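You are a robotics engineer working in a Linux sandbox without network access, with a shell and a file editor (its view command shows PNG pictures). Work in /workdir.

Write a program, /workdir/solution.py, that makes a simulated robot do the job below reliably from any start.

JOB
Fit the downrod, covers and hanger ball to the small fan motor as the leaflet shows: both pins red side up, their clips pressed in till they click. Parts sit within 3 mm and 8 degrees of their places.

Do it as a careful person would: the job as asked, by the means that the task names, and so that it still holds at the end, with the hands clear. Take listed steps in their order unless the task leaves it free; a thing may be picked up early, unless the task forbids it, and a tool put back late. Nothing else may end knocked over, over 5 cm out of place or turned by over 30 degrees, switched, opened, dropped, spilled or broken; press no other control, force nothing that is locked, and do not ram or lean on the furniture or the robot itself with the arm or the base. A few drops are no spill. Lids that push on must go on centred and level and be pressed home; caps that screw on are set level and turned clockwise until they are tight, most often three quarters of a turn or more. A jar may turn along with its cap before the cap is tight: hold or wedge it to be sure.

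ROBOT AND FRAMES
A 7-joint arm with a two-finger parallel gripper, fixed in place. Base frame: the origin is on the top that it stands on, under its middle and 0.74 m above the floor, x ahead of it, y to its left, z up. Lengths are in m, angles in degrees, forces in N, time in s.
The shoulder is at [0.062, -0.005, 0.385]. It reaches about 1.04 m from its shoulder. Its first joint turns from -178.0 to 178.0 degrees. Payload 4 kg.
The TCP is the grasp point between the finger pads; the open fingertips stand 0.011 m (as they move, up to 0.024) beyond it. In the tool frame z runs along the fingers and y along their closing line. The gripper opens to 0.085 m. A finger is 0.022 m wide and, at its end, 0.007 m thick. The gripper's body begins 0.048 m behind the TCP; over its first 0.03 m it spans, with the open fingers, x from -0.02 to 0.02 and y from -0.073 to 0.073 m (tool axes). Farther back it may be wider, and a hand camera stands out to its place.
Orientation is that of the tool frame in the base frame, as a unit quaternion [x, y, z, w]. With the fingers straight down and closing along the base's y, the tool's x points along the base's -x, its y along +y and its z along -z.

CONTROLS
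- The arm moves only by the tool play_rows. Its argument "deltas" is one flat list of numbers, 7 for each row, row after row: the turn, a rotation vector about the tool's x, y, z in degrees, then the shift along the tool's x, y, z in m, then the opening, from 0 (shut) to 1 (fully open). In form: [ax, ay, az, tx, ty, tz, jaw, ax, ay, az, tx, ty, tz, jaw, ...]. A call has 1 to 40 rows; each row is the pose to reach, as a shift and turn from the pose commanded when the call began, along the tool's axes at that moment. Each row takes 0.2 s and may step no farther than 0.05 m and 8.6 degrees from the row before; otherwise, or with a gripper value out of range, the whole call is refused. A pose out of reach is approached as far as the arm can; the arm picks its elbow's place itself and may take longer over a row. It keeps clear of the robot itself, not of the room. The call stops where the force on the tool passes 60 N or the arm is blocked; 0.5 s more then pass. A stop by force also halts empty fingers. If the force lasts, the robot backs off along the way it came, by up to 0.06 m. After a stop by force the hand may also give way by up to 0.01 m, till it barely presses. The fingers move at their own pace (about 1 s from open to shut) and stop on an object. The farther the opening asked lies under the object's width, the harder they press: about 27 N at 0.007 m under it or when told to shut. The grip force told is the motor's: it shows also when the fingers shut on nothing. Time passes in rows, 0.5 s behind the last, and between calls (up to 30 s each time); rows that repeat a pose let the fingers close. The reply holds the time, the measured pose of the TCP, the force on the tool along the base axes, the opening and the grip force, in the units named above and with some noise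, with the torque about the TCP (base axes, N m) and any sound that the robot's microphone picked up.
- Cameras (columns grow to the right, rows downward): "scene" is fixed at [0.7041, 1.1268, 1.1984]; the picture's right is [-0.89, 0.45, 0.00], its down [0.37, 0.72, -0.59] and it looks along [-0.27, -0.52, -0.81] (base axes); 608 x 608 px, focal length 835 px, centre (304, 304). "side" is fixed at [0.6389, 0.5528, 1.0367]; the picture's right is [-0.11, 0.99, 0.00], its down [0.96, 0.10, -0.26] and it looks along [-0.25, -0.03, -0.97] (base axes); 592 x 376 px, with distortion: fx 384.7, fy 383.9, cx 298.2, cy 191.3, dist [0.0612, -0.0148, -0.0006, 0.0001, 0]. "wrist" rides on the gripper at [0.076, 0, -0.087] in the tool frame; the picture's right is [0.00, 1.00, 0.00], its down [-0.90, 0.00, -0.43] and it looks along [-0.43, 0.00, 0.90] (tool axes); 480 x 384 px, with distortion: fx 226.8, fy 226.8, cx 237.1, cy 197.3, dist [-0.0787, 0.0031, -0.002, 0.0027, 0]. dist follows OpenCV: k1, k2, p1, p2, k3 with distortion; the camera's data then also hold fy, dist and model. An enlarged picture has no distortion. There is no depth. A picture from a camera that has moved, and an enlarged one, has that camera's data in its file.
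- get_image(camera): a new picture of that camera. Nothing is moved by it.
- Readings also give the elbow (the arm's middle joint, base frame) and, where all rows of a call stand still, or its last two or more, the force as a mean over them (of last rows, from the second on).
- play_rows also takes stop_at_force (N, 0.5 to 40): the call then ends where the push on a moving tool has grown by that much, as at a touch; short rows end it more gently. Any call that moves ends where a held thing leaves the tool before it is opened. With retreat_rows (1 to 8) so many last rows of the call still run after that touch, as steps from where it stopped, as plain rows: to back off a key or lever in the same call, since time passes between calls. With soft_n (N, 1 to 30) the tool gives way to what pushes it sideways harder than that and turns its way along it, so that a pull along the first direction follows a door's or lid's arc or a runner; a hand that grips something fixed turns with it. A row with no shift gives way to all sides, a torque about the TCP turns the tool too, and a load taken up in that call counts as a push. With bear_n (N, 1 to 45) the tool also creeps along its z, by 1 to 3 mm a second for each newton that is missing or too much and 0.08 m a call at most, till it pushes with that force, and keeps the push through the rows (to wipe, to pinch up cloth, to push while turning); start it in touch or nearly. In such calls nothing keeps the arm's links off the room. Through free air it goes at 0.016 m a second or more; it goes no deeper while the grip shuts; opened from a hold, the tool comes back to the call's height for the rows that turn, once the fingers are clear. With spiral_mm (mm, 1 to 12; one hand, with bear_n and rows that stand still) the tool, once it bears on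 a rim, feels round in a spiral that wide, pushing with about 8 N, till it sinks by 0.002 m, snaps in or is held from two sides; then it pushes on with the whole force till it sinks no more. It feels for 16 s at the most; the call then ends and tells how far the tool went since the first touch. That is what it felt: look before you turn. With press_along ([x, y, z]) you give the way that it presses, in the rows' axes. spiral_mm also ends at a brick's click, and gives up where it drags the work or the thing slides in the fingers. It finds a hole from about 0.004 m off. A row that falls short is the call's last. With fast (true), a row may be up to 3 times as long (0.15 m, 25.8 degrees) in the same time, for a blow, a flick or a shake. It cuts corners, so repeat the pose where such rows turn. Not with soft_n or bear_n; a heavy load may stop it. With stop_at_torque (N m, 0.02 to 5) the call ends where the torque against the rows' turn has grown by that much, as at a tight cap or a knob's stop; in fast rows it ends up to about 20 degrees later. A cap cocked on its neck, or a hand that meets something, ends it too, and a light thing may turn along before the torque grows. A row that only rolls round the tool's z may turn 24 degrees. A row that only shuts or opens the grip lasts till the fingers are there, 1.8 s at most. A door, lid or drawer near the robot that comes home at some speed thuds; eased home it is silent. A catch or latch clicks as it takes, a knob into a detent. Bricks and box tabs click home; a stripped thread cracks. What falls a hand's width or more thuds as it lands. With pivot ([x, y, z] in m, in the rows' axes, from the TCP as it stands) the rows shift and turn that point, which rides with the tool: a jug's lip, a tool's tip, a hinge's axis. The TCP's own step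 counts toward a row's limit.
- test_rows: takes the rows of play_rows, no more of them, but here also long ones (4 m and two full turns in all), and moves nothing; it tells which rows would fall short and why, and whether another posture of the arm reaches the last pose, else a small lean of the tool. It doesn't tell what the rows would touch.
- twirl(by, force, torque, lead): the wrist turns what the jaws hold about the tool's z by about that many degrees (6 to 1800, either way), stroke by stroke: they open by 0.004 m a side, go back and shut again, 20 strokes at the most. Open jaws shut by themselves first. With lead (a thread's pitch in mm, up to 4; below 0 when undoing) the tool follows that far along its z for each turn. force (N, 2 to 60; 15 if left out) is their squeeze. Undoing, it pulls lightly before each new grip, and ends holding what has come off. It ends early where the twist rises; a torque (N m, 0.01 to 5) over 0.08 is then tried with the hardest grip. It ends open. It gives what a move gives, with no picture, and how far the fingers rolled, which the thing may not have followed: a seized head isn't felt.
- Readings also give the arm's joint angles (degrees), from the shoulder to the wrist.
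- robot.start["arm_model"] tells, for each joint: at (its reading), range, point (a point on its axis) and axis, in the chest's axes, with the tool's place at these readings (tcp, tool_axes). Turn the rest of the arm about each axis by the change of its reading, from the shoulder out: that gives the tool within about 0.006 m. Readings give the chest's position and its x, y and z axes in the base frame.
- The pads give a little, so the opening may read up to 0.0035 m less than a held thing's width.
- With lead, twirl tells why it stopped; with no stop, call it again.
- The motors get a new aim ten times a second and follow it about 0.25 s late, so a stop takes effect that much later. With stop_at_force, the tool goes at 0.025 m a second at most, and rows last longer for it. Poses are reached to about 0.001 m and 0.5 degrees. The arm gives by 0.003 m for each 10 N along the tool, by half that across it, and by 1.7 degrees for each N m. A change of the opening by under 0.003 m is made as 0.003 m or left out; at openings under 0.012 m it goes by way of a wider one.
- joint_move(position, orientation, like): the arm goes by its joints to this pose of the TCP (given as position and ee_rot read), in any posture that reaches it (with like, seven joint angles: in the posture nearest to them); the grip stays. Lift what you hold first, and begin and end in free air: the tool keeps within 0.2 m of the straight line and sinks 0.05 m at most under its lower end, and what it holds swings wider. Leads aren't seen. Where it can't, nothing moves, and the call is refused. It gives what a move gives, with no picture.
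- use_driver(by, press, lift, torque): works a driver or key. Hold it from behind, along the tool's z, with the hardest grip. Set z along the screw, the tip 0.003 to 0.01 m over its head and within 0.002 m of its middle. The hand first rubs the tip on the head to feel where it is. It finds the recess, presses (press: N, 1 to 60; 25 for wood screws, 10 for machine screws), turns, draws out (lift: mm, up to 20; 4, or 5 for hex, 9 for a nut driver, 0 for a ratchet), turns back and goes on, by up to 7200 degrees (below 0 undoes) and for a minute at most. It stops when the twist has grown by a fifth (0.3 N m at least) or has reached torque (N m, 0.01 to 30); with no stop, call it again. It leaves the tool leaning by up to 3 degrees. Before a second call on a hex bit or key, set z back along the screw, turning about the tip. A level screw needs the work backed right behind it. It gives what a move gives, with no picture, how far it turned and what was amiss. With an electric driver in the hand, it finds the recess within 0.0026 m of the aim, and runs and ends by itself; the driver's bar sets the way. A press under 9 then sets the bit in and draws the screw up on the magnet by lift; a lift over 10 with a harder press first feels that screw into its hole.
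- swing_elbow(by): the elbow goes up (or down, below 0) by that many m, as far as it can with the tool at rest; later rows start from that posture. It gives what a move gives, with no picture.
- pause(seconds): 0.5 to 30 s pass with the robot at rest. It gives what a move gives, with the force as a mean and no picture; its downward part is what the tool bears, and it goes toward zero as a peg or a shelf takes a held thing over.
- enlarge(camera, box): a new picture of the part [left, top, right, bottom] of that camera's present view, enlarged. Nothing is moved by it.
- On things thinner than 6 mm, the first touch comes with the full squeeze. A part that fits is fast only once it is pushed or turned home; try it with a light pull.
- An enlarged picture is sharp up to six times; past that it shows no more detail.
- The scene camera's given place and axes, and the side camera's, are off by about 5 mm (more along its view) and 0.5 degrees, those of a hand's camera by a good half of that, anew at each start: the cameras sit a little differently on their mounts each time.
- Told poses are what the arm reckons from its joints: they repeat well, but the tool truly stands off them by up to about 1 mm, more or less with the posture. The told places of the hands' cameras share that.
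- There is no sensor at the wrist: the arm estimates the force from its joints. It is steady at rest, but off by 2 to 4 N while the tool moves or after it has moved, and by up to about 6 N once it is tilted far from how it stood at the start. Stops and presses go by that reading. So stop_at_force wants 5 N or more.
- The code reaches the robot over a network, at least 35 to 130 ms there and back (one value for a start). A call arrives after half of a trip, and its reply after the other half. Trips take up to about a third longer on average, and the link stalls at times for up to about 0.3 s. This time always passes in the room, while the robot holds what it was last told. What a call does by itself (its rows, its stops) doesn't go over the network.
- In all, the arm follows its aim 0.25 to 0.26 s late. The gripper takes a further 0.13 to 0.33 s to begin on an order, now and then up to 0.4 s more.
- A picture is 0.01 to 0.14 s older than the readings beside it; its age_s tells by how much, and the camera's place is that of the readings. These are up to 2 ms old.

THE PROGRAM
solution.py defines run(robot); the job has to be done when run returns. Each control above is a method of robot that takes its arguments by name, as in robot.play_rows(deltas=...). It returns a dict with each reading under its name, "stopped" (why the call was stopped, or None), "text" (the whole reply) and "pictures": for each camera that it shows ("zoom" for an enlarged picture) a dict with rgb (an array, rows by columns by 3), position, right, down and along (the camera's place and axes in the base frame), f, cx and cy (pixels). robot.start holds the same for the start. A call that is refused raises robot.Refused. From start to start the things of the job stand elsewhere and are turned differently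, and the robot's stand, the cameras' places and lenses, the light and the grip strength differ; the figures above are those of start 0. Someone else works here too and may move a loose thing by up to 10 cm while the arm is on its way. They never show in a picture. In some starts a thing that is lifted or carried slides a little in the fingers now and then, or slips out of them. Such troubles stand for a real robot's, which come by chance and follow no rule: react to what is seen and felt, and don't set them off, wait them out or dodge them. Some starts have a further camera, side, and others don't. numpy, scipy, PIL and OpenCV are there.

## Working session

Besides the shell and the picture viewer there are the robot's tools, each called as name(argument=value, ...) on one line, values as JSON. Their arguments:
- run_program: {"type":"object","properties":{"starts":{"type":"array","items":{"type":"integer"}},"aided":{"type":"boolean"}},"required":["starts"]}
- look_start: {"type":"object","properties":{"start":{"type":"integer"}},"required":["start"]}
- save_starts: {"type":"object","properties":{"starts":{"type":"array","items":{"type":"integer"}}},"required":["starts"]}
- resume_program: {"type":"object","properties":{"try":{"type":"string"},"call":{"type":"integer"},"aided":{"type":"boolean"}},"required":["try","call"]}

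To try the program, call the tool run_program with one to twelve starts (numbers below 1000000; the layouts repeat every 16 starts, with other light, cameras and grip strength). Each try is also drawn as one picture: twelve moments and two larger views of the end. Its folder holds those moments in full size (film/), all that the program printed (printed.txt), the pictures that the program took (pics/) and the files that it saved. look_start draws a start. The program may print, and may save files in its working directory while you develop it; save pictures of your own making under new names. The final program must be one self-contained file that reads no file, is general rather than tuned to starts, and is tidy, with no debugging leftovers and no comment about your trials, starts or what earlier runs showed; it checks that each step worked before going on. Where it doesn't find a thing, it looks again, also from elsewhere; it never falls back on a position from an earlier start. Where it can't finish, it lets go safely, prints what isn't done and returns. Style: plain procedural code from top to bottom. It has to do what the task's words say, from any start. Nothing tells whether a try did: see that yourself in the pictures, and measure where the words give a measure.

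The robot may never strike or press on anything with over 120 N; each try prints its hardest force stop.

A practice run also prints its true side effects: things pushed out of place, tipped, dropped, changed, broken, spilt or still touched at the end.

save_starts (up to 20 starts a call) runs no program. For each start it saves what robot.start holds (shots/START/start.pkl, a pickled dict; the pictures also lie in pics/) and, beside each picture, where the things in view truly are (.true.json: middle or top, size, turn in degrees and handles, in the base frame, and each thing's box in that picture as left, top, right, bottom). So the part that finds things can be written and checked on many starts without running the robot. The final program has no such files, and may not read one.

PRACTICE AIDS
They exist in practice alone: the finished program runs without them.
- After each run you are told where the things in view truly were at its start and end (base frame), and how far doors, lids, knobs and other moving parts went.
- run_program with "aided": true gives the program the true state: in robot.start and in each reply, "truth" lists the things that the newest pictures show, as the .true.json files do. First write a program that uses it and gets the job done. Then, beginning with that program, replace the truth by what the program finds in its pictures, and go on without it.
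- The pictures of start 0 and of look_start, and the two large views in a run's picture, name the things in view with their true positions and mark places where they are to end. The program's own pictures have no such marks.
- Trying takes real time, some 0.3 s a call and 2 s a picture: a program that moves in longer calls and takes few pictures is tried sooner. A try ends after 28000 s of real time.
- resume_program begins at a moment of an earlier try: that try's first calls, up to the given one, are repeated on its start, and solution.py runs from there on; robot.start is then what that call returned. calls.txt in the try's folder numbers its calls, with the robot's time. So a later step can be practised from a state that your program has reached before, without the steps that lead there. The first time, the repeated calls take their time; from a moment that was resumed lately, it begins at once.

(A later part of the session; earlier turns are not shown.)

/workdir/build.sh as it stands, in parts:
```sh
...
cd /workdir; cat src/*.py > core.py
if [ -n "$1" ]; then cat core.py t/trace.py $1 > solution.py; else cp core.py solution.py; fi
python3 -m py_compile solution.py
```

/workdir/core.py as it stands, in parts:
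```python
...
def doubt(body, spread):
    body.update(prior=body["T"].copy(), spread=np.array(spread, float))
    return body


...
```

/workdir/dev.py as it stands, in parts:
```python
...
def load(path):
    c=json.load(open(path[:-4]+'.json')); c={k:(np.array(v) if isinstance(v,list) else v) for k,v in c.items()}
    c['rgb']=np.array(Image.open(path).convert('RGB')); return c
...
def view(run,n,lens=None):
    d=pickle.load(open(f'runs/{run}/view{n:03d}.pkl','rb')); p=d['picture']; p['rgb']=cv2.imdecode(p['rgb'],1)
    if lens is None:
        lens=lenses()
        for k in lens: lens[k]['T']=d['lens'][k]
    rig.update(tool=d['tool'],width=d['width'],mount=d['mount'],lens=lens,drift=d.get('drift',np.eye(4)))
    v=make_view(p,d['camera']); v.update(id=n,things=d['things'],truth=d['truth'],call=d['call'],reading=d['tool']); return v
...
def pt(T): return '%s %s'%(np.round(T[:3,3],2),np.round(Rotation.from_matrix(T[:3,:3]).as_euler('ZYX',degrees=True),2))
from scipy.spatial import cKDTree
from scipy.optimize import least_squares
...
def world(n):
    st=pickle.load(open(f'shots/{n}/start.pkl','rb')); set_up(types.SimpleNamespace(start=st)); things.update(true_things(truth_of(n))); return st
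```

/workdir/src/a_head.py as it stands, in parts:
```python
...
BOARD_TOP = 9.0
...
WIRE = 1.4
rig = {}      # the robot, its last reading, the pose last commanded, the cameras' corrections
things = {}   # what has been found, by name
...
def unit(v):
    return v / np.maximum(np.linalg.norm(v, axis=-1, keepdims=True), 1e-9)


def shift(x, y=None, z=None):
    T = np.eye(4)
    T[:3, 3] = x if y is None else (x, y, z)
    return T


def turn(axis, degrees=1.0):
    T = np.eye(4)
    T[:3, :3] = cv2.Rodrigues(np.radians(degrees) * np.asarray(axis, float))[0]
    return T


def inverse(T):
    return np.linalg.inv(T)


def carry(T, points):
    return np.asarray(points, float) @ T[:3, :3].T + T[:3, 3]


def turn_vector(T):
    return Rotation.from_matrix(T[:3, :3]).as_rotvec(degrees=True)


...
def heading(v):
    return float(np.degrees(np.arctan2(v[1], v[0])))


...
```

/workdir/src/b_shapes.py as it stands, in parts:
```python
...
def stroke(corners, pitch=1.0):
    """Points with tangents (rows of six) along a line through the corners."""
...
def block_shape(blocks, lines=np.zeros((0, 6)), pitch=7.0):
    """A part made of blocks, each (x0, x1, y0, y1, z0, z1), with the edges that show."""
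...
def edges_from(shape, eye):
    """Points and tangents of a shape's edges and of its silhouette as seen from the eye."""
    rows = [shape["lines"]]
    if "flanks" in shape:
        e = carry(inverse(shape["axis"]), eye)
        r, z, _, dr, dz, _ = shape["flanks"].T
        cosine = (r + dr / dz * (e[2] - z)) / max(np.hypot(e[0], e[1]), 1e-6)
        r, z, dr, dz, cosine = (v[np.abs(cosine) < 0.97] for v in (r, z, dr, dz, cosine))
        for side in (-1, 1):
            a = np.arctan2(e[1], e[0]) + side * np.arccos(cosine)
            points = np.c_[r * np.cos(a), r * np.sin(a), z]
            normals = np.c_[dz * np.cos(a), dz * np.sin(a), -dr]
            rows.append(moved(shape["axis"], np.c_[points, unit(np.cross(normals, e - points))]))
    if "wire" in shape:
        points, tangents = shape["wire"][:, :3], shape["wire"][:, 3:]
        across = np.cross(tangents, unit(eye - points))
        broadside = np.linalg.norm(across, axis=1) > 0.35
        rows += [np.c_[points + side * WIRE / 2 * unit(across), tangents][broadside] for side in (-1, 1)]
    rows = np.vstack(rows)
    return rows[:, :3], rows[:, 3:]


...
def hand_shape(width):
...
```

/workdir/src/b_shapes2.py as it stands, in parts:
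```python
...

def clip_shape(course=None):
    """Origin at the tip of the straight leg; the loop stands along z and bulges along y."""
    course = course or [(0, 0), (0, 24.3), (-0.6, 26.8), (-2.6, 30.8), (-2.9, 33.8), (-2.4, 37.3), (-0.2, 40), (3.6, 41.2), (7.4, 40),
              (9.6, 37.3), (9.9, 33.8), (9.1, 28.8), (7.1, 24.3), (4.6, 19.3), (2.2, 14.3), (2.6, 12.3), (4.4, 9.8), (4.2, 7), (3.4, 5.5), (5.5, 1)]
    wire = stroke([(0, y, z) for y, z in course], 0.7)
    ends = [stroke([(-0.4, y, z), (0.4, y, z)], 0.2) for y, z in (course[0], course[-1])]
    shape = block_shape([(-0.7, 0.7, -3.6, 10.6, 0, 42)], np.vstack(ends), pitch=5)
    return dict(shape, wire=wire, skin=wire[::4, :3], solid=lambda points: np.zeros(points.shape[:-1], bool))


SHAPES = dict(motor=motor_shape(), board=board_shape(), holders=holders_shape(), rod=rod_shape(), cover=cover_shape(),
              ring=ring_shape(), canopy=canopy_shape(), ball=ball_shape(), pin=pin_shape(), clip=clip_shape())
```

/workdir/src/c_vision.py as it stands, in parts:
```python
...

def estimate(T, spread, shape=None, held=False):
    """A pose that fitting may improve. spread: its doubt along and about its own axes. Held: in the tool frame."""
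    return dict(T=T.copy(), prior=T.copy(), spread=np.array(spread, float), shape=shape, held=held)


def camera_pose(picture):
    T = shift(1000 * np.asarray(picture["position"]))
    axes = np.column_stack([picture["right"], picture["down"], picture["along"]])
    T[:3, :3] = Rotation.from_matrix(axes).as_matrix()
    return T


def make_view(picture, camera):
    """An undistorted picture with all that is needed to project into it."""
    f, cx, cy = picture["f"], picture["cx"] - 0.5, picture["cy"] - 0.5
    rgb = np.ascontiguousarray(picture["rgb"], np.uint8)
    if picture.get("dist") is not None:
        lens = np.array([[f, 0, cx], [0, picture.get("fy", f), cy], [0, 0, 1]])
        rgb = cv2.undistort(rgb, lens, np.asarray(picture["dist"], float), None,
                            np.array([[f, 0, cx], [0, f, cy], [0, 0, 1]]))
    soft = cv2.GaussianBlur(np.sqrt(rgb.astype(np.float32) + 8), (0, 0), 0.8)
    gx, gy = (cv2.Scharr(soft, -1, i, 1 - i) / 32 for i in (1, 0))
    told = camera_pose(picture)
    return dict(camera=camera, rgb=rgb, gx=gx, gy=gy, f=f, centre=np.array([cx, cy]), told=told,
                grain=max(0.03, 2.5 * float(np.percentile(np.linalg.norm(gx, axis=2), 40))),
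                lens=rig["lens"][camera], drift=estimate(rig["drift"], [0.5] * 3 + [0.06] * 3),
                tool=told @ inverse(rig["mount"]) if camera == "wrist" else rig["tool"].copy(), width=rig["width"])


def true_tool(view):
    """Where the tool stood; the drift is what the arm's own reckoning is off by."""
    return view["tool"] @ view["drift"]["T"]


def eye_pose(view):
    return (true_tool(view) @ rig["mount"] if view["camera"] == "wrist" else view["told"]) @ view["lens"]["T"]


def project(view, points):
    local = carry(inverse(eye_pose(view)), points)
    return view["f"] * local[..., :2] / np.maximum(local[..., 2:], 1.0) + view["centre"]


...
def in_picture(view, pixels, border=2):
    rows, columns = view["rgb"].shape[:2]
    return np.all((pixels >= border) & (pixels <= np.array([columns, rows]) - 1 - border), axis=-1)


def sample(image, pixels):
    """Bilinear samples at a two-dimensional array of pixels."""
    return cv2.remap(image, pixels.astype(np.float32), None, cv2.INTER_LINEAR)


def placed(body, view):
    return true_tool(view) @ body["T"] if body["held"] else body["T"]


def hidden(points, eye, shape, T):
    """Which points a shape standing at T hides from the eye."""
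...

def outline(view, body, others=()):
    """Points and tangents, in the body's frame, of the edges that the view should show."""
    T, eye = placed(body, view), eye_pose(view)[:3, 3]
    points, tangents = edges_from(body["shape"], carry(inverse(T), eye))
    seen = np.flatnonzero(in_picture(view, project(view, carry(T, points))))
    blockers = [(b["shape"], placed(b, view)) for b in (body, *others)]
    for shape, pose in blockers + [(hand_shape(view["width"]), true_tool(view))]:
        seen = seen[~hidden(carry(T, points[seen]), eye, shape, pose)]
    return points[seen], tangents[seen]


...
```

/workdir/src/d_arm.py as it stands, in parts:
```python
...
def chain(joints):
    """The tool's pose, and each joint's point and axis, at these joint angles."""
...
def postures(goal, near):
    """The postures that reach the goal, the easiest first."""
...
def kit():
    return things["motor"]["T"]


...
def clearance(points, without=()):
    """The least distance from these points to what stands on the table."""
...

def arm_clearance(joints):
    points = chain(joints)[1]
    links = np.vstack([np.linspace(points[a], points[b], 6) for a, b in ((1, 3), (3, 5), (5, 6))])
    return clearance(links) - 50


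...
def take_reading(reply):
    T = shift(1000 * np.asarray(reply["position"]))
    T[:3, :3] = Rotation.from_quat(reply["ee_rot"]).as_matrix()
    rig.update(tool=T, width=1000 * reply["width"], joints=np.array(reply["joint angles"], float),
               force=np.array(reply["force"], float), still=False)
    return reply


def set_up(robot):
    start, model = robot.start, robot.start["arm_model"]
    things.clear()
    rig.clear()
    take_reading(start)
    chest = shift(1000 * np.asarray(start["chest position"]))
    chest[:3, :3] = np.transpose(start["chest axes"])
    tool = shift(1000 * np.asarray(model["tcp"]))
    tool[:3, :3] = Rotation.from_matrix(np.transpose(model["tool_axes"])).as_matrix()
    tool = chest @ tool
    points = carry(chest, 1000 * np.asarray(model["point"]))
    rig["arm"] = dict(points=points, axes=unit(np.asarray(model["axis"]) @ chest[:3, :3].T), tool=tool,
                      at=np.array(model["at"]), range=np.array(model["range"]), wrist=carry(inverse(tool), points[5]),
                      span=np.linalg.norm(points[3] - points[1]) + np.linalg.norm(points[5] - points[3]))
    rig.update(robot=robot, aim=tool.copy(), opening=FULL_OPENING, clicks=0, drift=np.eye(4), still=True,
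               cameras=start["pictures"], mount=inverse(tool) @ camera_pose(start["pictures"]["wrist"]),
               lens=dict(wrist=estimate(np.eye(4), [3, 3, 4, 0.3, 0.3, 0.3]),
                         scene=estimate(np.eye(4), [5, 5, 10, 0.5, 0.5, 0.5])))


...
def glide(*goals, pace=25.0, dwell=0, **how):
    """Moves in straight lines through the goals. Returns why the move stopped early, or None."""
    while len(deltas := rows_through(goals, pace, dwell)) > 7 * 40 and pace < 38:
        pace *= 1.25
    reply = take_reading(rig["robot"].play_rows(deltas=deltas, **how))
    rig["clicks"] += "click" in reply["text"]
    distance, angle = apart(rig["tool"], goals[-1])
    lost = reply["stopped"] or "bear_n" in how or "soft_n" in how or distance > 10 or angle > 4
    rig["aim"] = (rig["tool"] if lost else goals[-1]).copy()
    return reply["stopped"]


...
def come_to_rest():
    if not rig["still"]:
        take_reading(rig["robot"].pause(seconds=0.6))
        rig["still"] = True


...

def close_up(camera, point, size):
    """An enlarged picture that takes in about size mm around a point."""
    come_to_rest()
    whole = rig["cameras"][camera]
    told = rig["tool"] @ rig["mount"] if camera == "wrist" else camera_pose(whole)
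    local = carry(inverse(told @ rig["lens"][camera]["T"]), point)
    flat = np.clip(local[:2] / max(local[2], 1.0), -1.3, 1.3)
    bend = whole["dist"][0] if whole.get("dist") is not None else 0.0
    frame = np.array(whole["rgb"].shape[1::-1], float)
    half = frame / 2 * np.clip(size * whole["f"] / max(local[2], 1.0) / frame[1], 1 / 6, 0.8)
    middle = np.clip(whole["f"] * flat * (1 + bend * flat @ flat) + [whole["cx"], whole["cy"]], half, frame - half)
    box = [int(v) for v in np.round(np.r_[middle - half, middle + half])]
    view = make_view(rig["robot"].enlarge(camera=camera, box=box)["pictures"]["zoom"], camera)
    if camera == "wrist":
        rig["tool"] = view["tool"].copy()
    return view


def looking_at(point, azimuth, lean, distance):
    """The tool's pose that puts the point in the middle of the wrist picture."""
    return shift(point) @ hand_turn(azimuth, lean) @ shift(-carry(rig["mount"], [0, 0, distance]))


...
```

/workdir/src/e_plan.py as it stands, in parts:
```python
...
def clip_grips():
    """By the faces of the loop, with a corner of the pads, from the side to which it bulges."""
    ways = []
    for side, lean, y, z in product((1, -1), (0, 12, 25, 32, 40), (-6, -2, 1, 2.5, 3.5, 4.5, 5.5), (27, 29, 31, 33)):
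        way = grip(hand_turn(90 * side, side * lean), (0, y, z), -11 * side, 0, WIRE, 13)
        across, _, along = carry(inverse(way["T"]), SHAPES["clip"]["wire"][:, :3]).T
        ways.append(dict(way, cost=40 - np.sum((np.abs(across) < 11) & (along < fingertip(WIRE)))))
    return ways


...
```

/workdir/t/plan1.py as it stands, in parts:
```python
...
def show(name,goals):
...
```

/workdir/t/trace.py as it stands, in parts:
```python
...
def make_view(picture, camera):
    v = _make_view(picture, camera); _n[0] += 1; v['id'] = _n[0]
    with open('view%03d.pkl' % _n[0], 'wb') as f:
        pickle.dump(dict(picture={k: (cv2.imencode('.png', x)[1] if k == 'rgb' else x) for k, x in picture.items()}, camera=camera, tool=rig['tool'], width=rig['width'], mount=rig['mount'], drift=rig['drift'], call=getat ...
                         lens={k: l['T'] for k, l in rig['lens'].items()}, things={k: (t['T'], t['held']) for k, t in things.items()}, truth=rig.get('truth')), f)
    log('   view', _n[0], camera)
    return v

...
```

View /workdir/v/a.png

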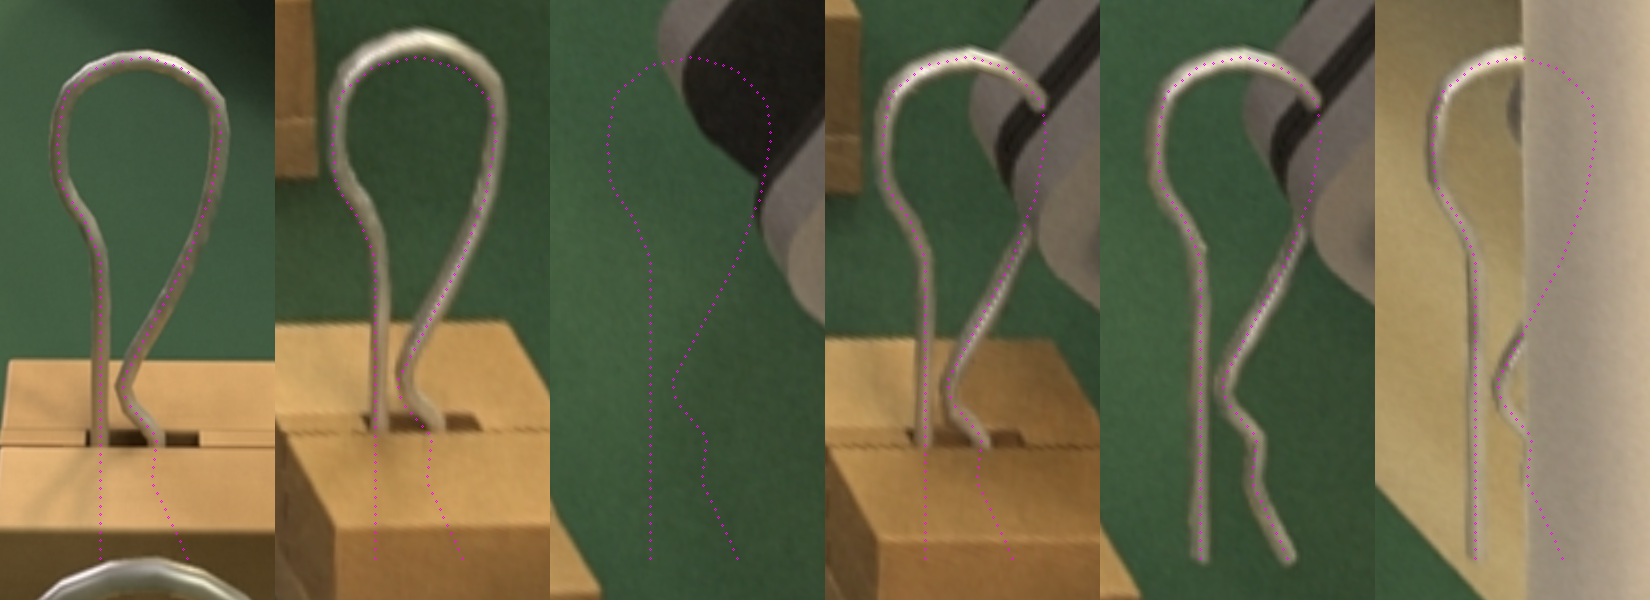

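```bash
cd /workdir && cp -r src src_v1 && python3 - <<'EOF'
s=open('src/b_shapes2.py').read()
i=s.index('def clip_shape'); j=s.index('SHAPES =')
s=s[:i]+'''def clip_shape():
    """Origin at the tip of the straight leg; the loop stands along z and bulges along y."""
    course = [(0, 0), (0, 24.3), (-1.2, 27.5), (-3, 30.2), (-3.4, 33.8), (-2.8, 37.5), (0, 39.8), (3.6, 40.6), (6.9, 39.5),
              (9.4, 37), (9.8, 34), (8.8, 29.3), (6.9, 24), (1.8, 14.4), (2.2, 12.8), (4.5, 10), (4.2, 6.5), (7.2, 0)]
    wire = stroke([(0, y, z) for y, z in course], 0.6)
    return dict(block_shape([(-0.7, 0.7, -4, 10.5, 0, 41.3)], wire), wire=True, solid=lambda points: points[..., 0] > np.inf)


'''+s[j:]
open('src/b_shapes2.py','w').write(s)
s=open('src/b_shapes.py').read()
i=s.index('    if "wire" in shape:'); j=s.index('    rows = np.vstack(rows)\n    return rows[:, :3]')
s=s[:i]+s[j:]
open('src/b_shapes.py','w').write(s)
s=open('src/e_plan.py').read()
s=s.replace('SHAPES["clip"]["wire"][:, :3]','SHAPES["clip"]["lines"][:, :3]')
open('src/e_plan.py','w').write(s)

s=open('src/c_vision.py').read()
i=s.index('def estimate('); j=s.index('def camera_pose')
s=s[:i]+'''def doubt(body, spread, axes=np.eye(4)):
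    """Takes the body's pose as known but for this spread along and about the axes, which are given in its own frame."""
    R, p = axes[:3, :3], axes[:3, 3]
    motions = np.block([[R, np.radians(np.cross(p, R.T)).T], [np.zeros((3, 3)), R]]) * spread
    body.update(prior=body["T"].copy(), trust=inverse(motions @ motions.T))
    return body


def estimate(T, spread, shape=None, held=False):
    """A pose that fitting may improve. That of a held thing is given in the tool frame."""
    return doubt(dict(T=T.copy(), shape=shape, held=held), spread)


def rely_on(body, slack):
    """Takes the last fit as what is known of the pose from now on, with some slack."""
    body.update(prior=body["T"].copy(), trust=inverse(body["scatter"] + np.diag(np.square(slack))))


'''+s[j:]
s=s.replace('''lens=rig["lens"][camera], drift=estimate(rig["drift"], [0.5] * 3 + [0.06] * 3),''','''lens=rig["lens"][camera], drift=estimate(rig["drift"], [0.7] * 3 + [0.07] * 3), links=links(rig["joints"], 14),''')
i=s.index('def outline('); 
s=s[:i]+'''def in_sight(view, points, bodies):
    """The indices of the points that lie in the picture and that neither the robot nor these bodies hide."""
    eye = eye_pose(view)[:3, 3]
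    seen = np.flatnonzero(in_picture(view, project(view, points)))
    if view["camera"] == "scene":
        off_ray = np.cross(unit(points[seen] - eye)[:, None], view["links"] - eye)
        nearer = np.linalg.norm(view["links"] - eye, axis=1) < np.linalg.norm(points[seen] - eye, axis=1)[:, None]
        seen = seen[~np.any(nearer & (np.linalg.norm(off_ray, axis=2) < 50), axis=1)]
    for shape, pose in [(b["shape"], placed(b, view)) for b in bodies] + [(hand_shape(view["width"]), true_tool(view))]:
        seen = seen[~hidden(points[seen], eye, shape, pose)]
    return seen


def outline(view, body, others=()):
    """Points and tangents, in the body's frame, of the edges that the view should show."""
    T = placed(body, view)
    points, tangents = edges_from(body["shape"], carry(inverse(T), eye_pose(view)[:3, 3]))
    seen = in_sight(view, carry(T, points), [body] + [other for other in others if other is not body])
    return points[seen], tangents[seen]


def pixels_and_normals(view, body, points, tangents):
    T = placed(body, view)
    pixels = project(view, carry(T, points))
    along = unit(project(view, carry(T, points + 0.1 * tangents)) - pixels)
    return pixels, along[:, ::-1] * [1, -1]


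def pixels_per_mm(view, body):
    return view["f"] / np.linalg.norm(carry(placed(body, view), body["shape"]["bound"][0]) - eye_pose(view)[:3, 3])


def sides(view, body):
    """How many pixels beside the outline its edges lie: a wire has two."""
    half = WIRE / 2 * pixels_per_mm(view, body)
    return (-half, half) if "wire" in body["shape"] else (0.0,)


def edge_strength(view, pixels, normals, offsets):
    """Contrast across the outline, at these offsets along each normal, in units of the picture's grain."""
    total = 0
    for aside in (-1.2, 0, 1.2):
        spots = (pixels + aside * normals[:, ::-1] * [-1, 1])[:, None] + offsets[:, None] * normals[:, None]
        total = total + sample(view["gx"], spots) * normals[:, :1, None] + sample(view["gy"], spots) * normals[:, 1:, None]
    return np.linalg.norm(total, axis=2) / (3 * view["grain"])


def nearest_edges(view, body, pixels, normals, reach):
    """For each outline point the offset of the likeliest edge within reach, and how clear it is (0 to 1)."""
    offsets, halves = np.arange(-np.ceil(reach) - 1, np.ceil(reach) + 2), sides(view, body)
    strength = np.prod([edge_strength(view, pixels, normals, offsets + h) for h in halves], axis=0) ** (1 / len(halves))
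    before, here, after = strength[:, :-2], strength[:, 1:-1], strength[:, 2:]
    clear = np.where((here >= before) & (here > after), here ** 2 / (here ** 2 + 2.5), 0)
    best = np.argmax(clear * here ** 0.3 * np.exp(-(offsets[1:-1] / reach) ** 2), axis=1)
    a, b, c, clear = (v[np.arange(len(best)), best] for v in (before, here, after, clear))
    return offsets[1:-1][best] + np.clip((c - a) / np.maximum(4 * b - 2 * a - 2 * c, 1e-6), -0.5, 0.5), clear


def support(view, body, others=(), reach=1.6):
    """The share of the body's outline in sight that lies on edges of the picture, and the share that is in sight."""
    points, tangents = outline(view, body, others)
    if len(points) < 12:
        return 0.0, 0.0
    offsets, clear = nearest_edges(view, body, *pixels_and_normals(view, body, points, tangents), reach)
    return float(np.mean(clear * (np.abs(offsets) <= reach))), min(1.0, len(points) / len(body["shape"]["lines"]))


def edge_maps(view):
    """For twelve directions, how clearly an edge crosses each near every pixel."""
    if "maps" not in view:
        xx, xy, yy = (np.sum(view[a] * view[b], axis=2) for a, b in (("gx", "gx"), ("gx", "gy"), ("gy", "gy")))
        energy = xx + yy
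        sharp = energy / (energy + 0.6 * cv2.dilate(energy, np.ones((3, 3))) + 5 * view["grain"] ** 2) / (energy + 1e-9)
        view["maps"] = []
        for a in np.arange(12) * np.pi / 12:
            c, s = float(np.cos(a)), float(np.sin(a))
            along = c * c * xx + 2 * c * s * xy + s * s * yy
            response = 1.6 * sharp * along * (along / (energy + 1e-9)) ** 4
            view["maps"].append(cv2.GaussianBlur(cv2.dilate(response, np.ones((2, 2))), (0, 0), 1.0))
    return view["maps"]


def shift_scores(view, pixels, normals, reach):
    """How well an outline lies on the edges when shifted by each step up to reach pixels."""
    maps, (rows, columns) = edge_maps(view), view["rgb"].shape[:2]
    score = np.zeros((2 * reach + 1,) * 2, np.float32)
    bins = np.round(np.arctan2(normals[:, 1], normals[:, 0]) / np.pi * 12).astype(int) % 12
    for k, (u, v) in zip(bins.tolist(), (np.floor(pixels + 1).astype(int) - reach).tolist()):
        window = maps[k][max(v, 0):max(v + 2 * reach + 1, 0), max(u, 0):max(u + 2 * reach + 1, 0)]
        if window.size and u < columns and v < rows:
            score[max(-v, 0):max(-v, 0) + window.shape[0], max(-u, 0):max(-u, 0) + window.shape[1]] += window
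    return score / len(pixels)


def best_shift(view, body, pixels, normals, reach):
    reach = int(np.ceil(reach))
    score = sum(shift_scores(view, pixels + half * normals, normals, reach) for half in sides(view, body))
    steps = np.arange(-reach, reach + 1) / reach
    row, column = np.unravel_index(np.argmax(score * (1 - 0.1 * (steps ** 2 + steps[:, None] ** 2))), score.shape)
    return np.array([column - reach, row - reach], float)


def solve(matches, unknowns, tolerance):
    """Moves the unknown poses so that the matched outline points fall on their edges."""
    where = {id(u): slice(6 * i, 6 * i + 6) for i, u in enumerate(unknowns)}
    for _ in range(3):
        errors = [inverse(u["prior"]) @ u["T"] for u in unknowns]
        H = block_diag(*[u["trust"] for u in unknowns])
        g = H @ np.concatenate([np.r_[E[:3, 3], turn_vector(E)] for E in errors])
        for view, body, points, normals, targets, clear in matches:
            T = inverse(eye_pose(view)) @ placed(body, view)
            local = carry(T, points)
            flat = local[:, :2] / local[:, 2:]
            miss = np.sum((view["f"] * flat + view["centre"] - targets) * normals, axis=1)
            pull = view["f"] / local[:, 2:] * np.c_[normals, -np.sum(flat * normals, axis=1)]
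            J = np.zeros((len(points), len(g)))
            to_tool = inverse(true_tool(view)) @ eye_pose(view)
            drifts = int(body["held"]) - int(view["camera"] == "wrist")
            for u, way, at in ((body, pull @ T[:3, :3], points), (view["lens"], -pull, local),
                               (view["drift"], drifts * pull @ to_tool[:3, :3].T, carry(to_tool, local))):
                if id(u) in where:
                    J[:, where[id(u)]] = np.c_[way, np.radians(np.cross(at, way))]
            noise = 0.3 ** 2 + (0.1 * pixels_per_mm(view, body)) ** 2
            weight = clear / (1 + (miss / tolerance) ** 2) ** 2 * 16 / (len(points) + 40) / noise
            H += J.T @ (J * weight[:, None])
            g += J.T @ (miss * weight)
        scatter = inverse(H)
        step = -scatter @ g
        for u in unknowns:
            part = where[id(u)]
            u.update(T=u["T"] @ shift(step[part][:3]) @ turn(step[part][3:]), scatter=scatter[part, part])


def fit(pairs, unknowns, search=0.0, others=(), reaches=(9, 6, 4, 2.5, 2)):
    """Fits the unknowns to pairs of a view and a body, after a coarse search over so many mm.

    Returns each pair's support and share in sight."""
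    for step, reach in enumerate(([None] if search else []) + list(reaches)):
        if step % 2 == 0 or search and step == 1:
            outlines = [(view, body, *outline(view, body, others)) for view, body in pairs]
        matches = []
        for view, body, points, tangents in outlines:
            if len(points) >= 12:
                pixels, normals = pixels_and_normals(view, body, points, tangents)
                if reach is None:
                    jump, clear = best_shift(view, body, pixels, normals, search * pixels_per_mm(view, body)), 0.5
                else:
                    offsets, clear = nearest_edges(view, body, pixels, normals, reach)
                    jump = offsets[:, None] * normals
                matches.append((view, body, points, normals, pixels + jump, clear))
        solve(matches, unknowns, 0.7 * (reach or 1e3))
    return np.array([support(view, body, others) for view, body in pairs])


'''
open('src/c_vision.py','w').write(s)

s=open('src/a_head.py').read()
s=s.replace('from scipy.spatial','from scipy.linalg import block_diag\nfrom scipy.spatial')
open('src/a_head.py','w').write(s)

s=open('src/d_arm.py').read()
s=s.replace('''def arm_clearance(joints):
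    points = chain(joints)[1]
    links = np.vstack([np.linspace(points[a], points[b], 6) for a, b in ((1, 3), (3, 5), (5, 6))])
    return clearance(links) - 50
''','''def links(joints, count):
    """Points along the middle of the upper arm, the forearm and the wrist."""
    T, points, _ = chain(joints)
    corners = [points[1], points[3], points[5], carry(T, [0, 0, -180])]
    return np.vstack([np.linspace(a, b, count) for a, b in zip(corners, corners[1:])])


def arm_clearance(joints):
    return clearance(links(joints, 6)) - 50
''')
s=s.replace('''    rig["clicks"] += "click" in reply["text"]
''','')
s=s.replace('''               force=np.array(reply["force"], float), still=False)
''','''               force=np.array(reply["force"], float), still=False)
    rig["heard"] = rig.get("heard", "") + str(reply.get("heard") or "")
''').replace(' clicks=0,','')
i=s.index('def close_up('); j=s.index('def looking_at')
s=s[:i]+'''def enlargement(camera, point, size):
    """The enlarged picture that takes in about size mm around a point."""
    come_to_rest()
    whole = rig["cameras"][camera]
    told = rig["tool"] @ rig["mount"] if camera == "wrist" else camera_pose(whole)
    local = carry(inverse(told @ rig["lens"][camera]["T"]), point)
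    flat = np.clip(local[:2] / max(local[2], 1.0), -1.3, 1.3)
    bend = whole["dist"][0] if whole.get("dist") is not None else 0.0
    frame = np.array(whole["rgb"].shape[1::-1], float)
    half = frame / 2 * np.clip(size * whole["f"] / max(local[2], 1.0) / frame[1], 1 / 6, 0.8)
    middle = np.clip(whole["f"] * flat * (1 + bend * flat @ flat) + [whole["cx"], whole["cy"]], half, frame - half)
    box = [int(v) for v in np.round(np.r_[middle - half, middle + half])]
    return rig["robot"].enlarge(camera=camera, box=box)["pictures"]["zoom"]


def close_up(camera, point, size):
    view = make_view(enlargement(camera, point, size), camera)
    if camera == "wrist":
        rig["tool"] = view["tool"].copy()
    return view


def mosaic(camera, points, size):
    """One sharp view, put together from the enlargements around these points."""
    pictures = [enlargement(camera, point, size) for point in points]
    f = float(np.median([p["f"] for p in pictures]))
    spans = np.array([(np.array([(0, 0), p["rgb"].shape[1::-1]]) - [p["cx"], p["cy"]]) * f / p["f"] for p in pictures])
    corner = spans[:, 0].min(axis=0)
    frame = tuple(np.ceil(spans[:, 1].max(axis=0) - corner).astype(int).tolist())
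    total, weights = 0.0, 1e-9
    for picture, (start, _) in zip(pictures, spans):
        k = f / picture["f"]
        into = np.c_[k * np.eye(2), start - corner + (k - 1) / 2]
        ramps = [np.minimum(np.arange(n), np.arange(n)[::-1]).clip(0, 40) ** 2 + 1.0 for n in picture["rgb"].shape[:2]]
        weight = cv2.warpAffine(np.outer(*ramps).astype(np.float32), into, frame)[..., None] + 1e-6
        total = total + weight * cv2.warpAffine(np.ascontiguousarray(picture["rgb"]), into, frame, borderMode=cv2.BORDER_REPLICATE)
        weights = weights + weight
    return make_view(dict(pictures[0], rgb=total / weights + 0.5, f=f, cx=-corner[0], cy=-corner[1]), camera)


'''+s[j:]
open('src/d_arm.py','w').write(s)
s=open('dev.py').read()
s=s.replace("    rig.update(tool=d['tool'],","    if 'arm' not in rig: set_up(types.SimpleNamespace(start=pickle.load(open('shots/0/start.pkl','rb'))))\n    if 'arm' in d: rig['arm']=d['arm']\n    rig['joints']=d['joints'] if 'joints' in d else (postures(d['tool'],np.zeros(7)) or [np.zeros(7)])[0]\n    rig.update(tool=d['tool'],")
open('dev.py','w').write(s)
s=open('t/trace.py').read()
s=s.replace("cv2.imencode('.png', x)[1]","cv2.imencode('.png', np.asarray(x).astype(np.uint8))[1]").replace("camera=camera, tool=rig['tool'],","camera=camera, joints=rig['joints'], arm=rig['arm'], tool=rig['tool'],")
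open('t/trace.py','w').write(s)
EOF
cat > src/g_search.py <<'EOF'
# ---------------------------------------------------------------- finding the kit

def kit_from_colour(views):
    """The pose at which the green board, with the motor standing on it, best matches the views."""
    pitch, axis = 6.0, np.arange(-1250.0, 1251.0, 6.0)
    x, y = np.meshgrid(axis, axis)
    layers = []
    for height in (BOARD_TOP, 45.0):
        green = np.zeros(x.shape, np.float32)
        for view in views:
            pixels = project(view, np.dstack([x, y, np.full(x.shape, height)]))
            r, g, b = np.moveaxis(sample(view["rgb"], pixels).astype(np.float32) + 3, -1, 0)
            green += np.where((g > 1.12 * r) & (g > 1.18 * b), 1.0, -0.3) * in_picture(view, pixels) * (r + g + b > 15)
        layers.append(np.clip(green, -0.3, 1))
    u, v = np.meshgrid(*[np.arange(-75, 76) * pitch] * 2)
    motor = cv2.filter2D(layers[1], -1, -2 * (np.hypot(u, v) < 98).astype(np.float32))
    best = (-np.inf, None)
    for yaw in range(0, 360, 3):
        outside = SHAPES["board"]["distance"](carry(turn(Z, -yaw), np.dstack([u, v, np.full(u.shape, BOARD_TOP)])))
        pattern = np.where(outside <= 0, np.hypot(u, v) > 150, -1.5 * (outside < 40)).astype(np.float32)
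        _, score, _, (column, row) = cv2.minMaxLoc(cv2.filter2D(layers[0], -1, pattern) + motor)
        if score > best[0]:
            best = score, shift(axis[column], axis[row], 0) @ turn(Z, yaw)
    return best[1]


EOF
./build.sh; cat > t/kit1.py <<'EOF'
from dev import *
import os,time
for n in sorted(map(int,os.listdir('shots'))):
    try: st=world(n)
    except Exception as e: print(n,e); continue
    K=kit(); things.clear(); t=time.time()
    out=[]
    for cams in (('scene','wrist'),('scene',)):
        G=kit_from_colour([make_view(st['pictures'][c],c) for c in cams]); D=inverse(K)@G; out.append('%s %.0f'%(np.round(D[:2,3]),heading(D[:3,0])))
    print(n,out,'%.1f'%(time.time()-t),end=' | ')
EOF
python3 -m t.kit1
```

```text
0 ['[  0. -10.] 0', '[ 18. -10.] 0'] 4.2 | 1 ['[8. 2.] 0', '[8. 8.] 0'] 3.8 | 2 ['[-2.  4.] -0', '[4. 4.] -0'] 3.6 | 3 ['[-2. -6.] -0', '[-2. -6.] -0'] 2.8 | 4 ['[-0. -6.] -0', '[-0. -6.] -0'] 2.7 | 5 ['[-15.  -3.] -0', '[-15.  -3.] -0'] 3.7 | 6 ['[-10.   2.] -0', '[-18.   2.] -0'] 3.9 | 7 ['[-16.   2.] 0', '[-16.   2.] 0'] 3.2 | 8 ['[ 8. -6.] -0', '[ 8. -6.] -0'] 3.5 | 9 ['[-0.  3.] -0', '[-0. -6.] -0'] 3.7 | 10 ['[-13. -10.] -0', '[-13. -10.] -0'] 3.7 | 11 ['[2. 2.] 0', '[8. 2.] 0'] 3.6 | 12 ['[-5.  1.] -0', '[-1. -4.] -0'] 3.6 | 13 ['[-0. -6.] -0', '[-0. -6.] -0'] 4.2 | 14 ['[8. 4.] 0', '[2. 4.] 0'] 3.9 | 15 ['[-10.   2.] 0', '[-28.   2.] 0'] 3.7 | 16 ['[-6.  2.] 0', '[-6.  2.] 0'] 3.9 | 17 ['[  2. -10.] 0', '[ -4. -10.] 0'] 3.7 | 18 ['[ 4. 10.] -0', '[ 4. 10.] -0'] 4.3 | 19 ['[-2. -6.] -0', '[-2. -6.] -0'] 3.9 | 20 ['[ -5. -10.] -0', '[ -5. -10.] -0'] 3.8 | 21 ['[ 2. -3.] -0', '[ 2. -3.] -0'] 4.0 | 37 ['[ 2. -3.] -0', '[7. 1.] -0'] 3.9 | 53 ['[ 7. -7.] -0', '[ 7. -7.] -0'] 4.0 | 1000 ['[ -5. -10.] -0', '[ -0. -14.] -0'] 3.9 | 1001 ['[-0.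  3.] -0', '[ 4. -1.] -0'] 3.7 | 1002 ['[ -5. -10.] -0', '[ -5. -10.] -0'] 3.7 | 1003 ['[-22.  20.] 0', '[-22.  20.] 0'] 3.9 | 5004 ['[20.  1.] -0', '[24.  5.] -0'] 3.7 | 5005 ['[8. 3.] -0', '[17. 20.] -0'] 3.6 | 70006 ['[7. 1.] -0', '[11.  6.] -0'] 4.0 | 70007 ['[-4. 14.] 0', '[-4. 14.] 0'] 4.0 | 
```

```bash
cd /workdir && ls && wc -l src/*.py t/*.py && cat build.sh
```

```text
__pycache__
build.sh
core.py
dev.py
lib0.py
mont.py
pics
runs
shots
solution.py
src
src_v1
start0
sv.py
t
tab.py
v
   96 src/a_head.py
  134 src/b_shapes.py
   77 src/b_shapes2.py
  251 src/c_vision.py
  314 src/d_arm.py
  168 src/e_plan.py
   71 src/f_grip.py
   26 src/g_search.py
   31 t/collect.py
   16 t/dbg1.py
   12 t/dbg2.py
   22 t/fit1.py
   21 t/fit2.py
   23 t/fit3.py
   25 t/fit4.py
   10 t/kit1.py
  130 t/mech.py
   26 t/plan1.py
   48 t/trace.py
 1501 total
#!/bin/bash
# build.sh [test.py]: concatenates src into solution.py (with dev tracing and a test's run() if given); always refreshes core.py
cd /workdir; cat src/*.py > core.py
if [ -n "$1" ]; then cat core.py t/trace.py $1 > solution.py; else cp core.py solution.py; fi
python3 -m py_compile solution.py
```

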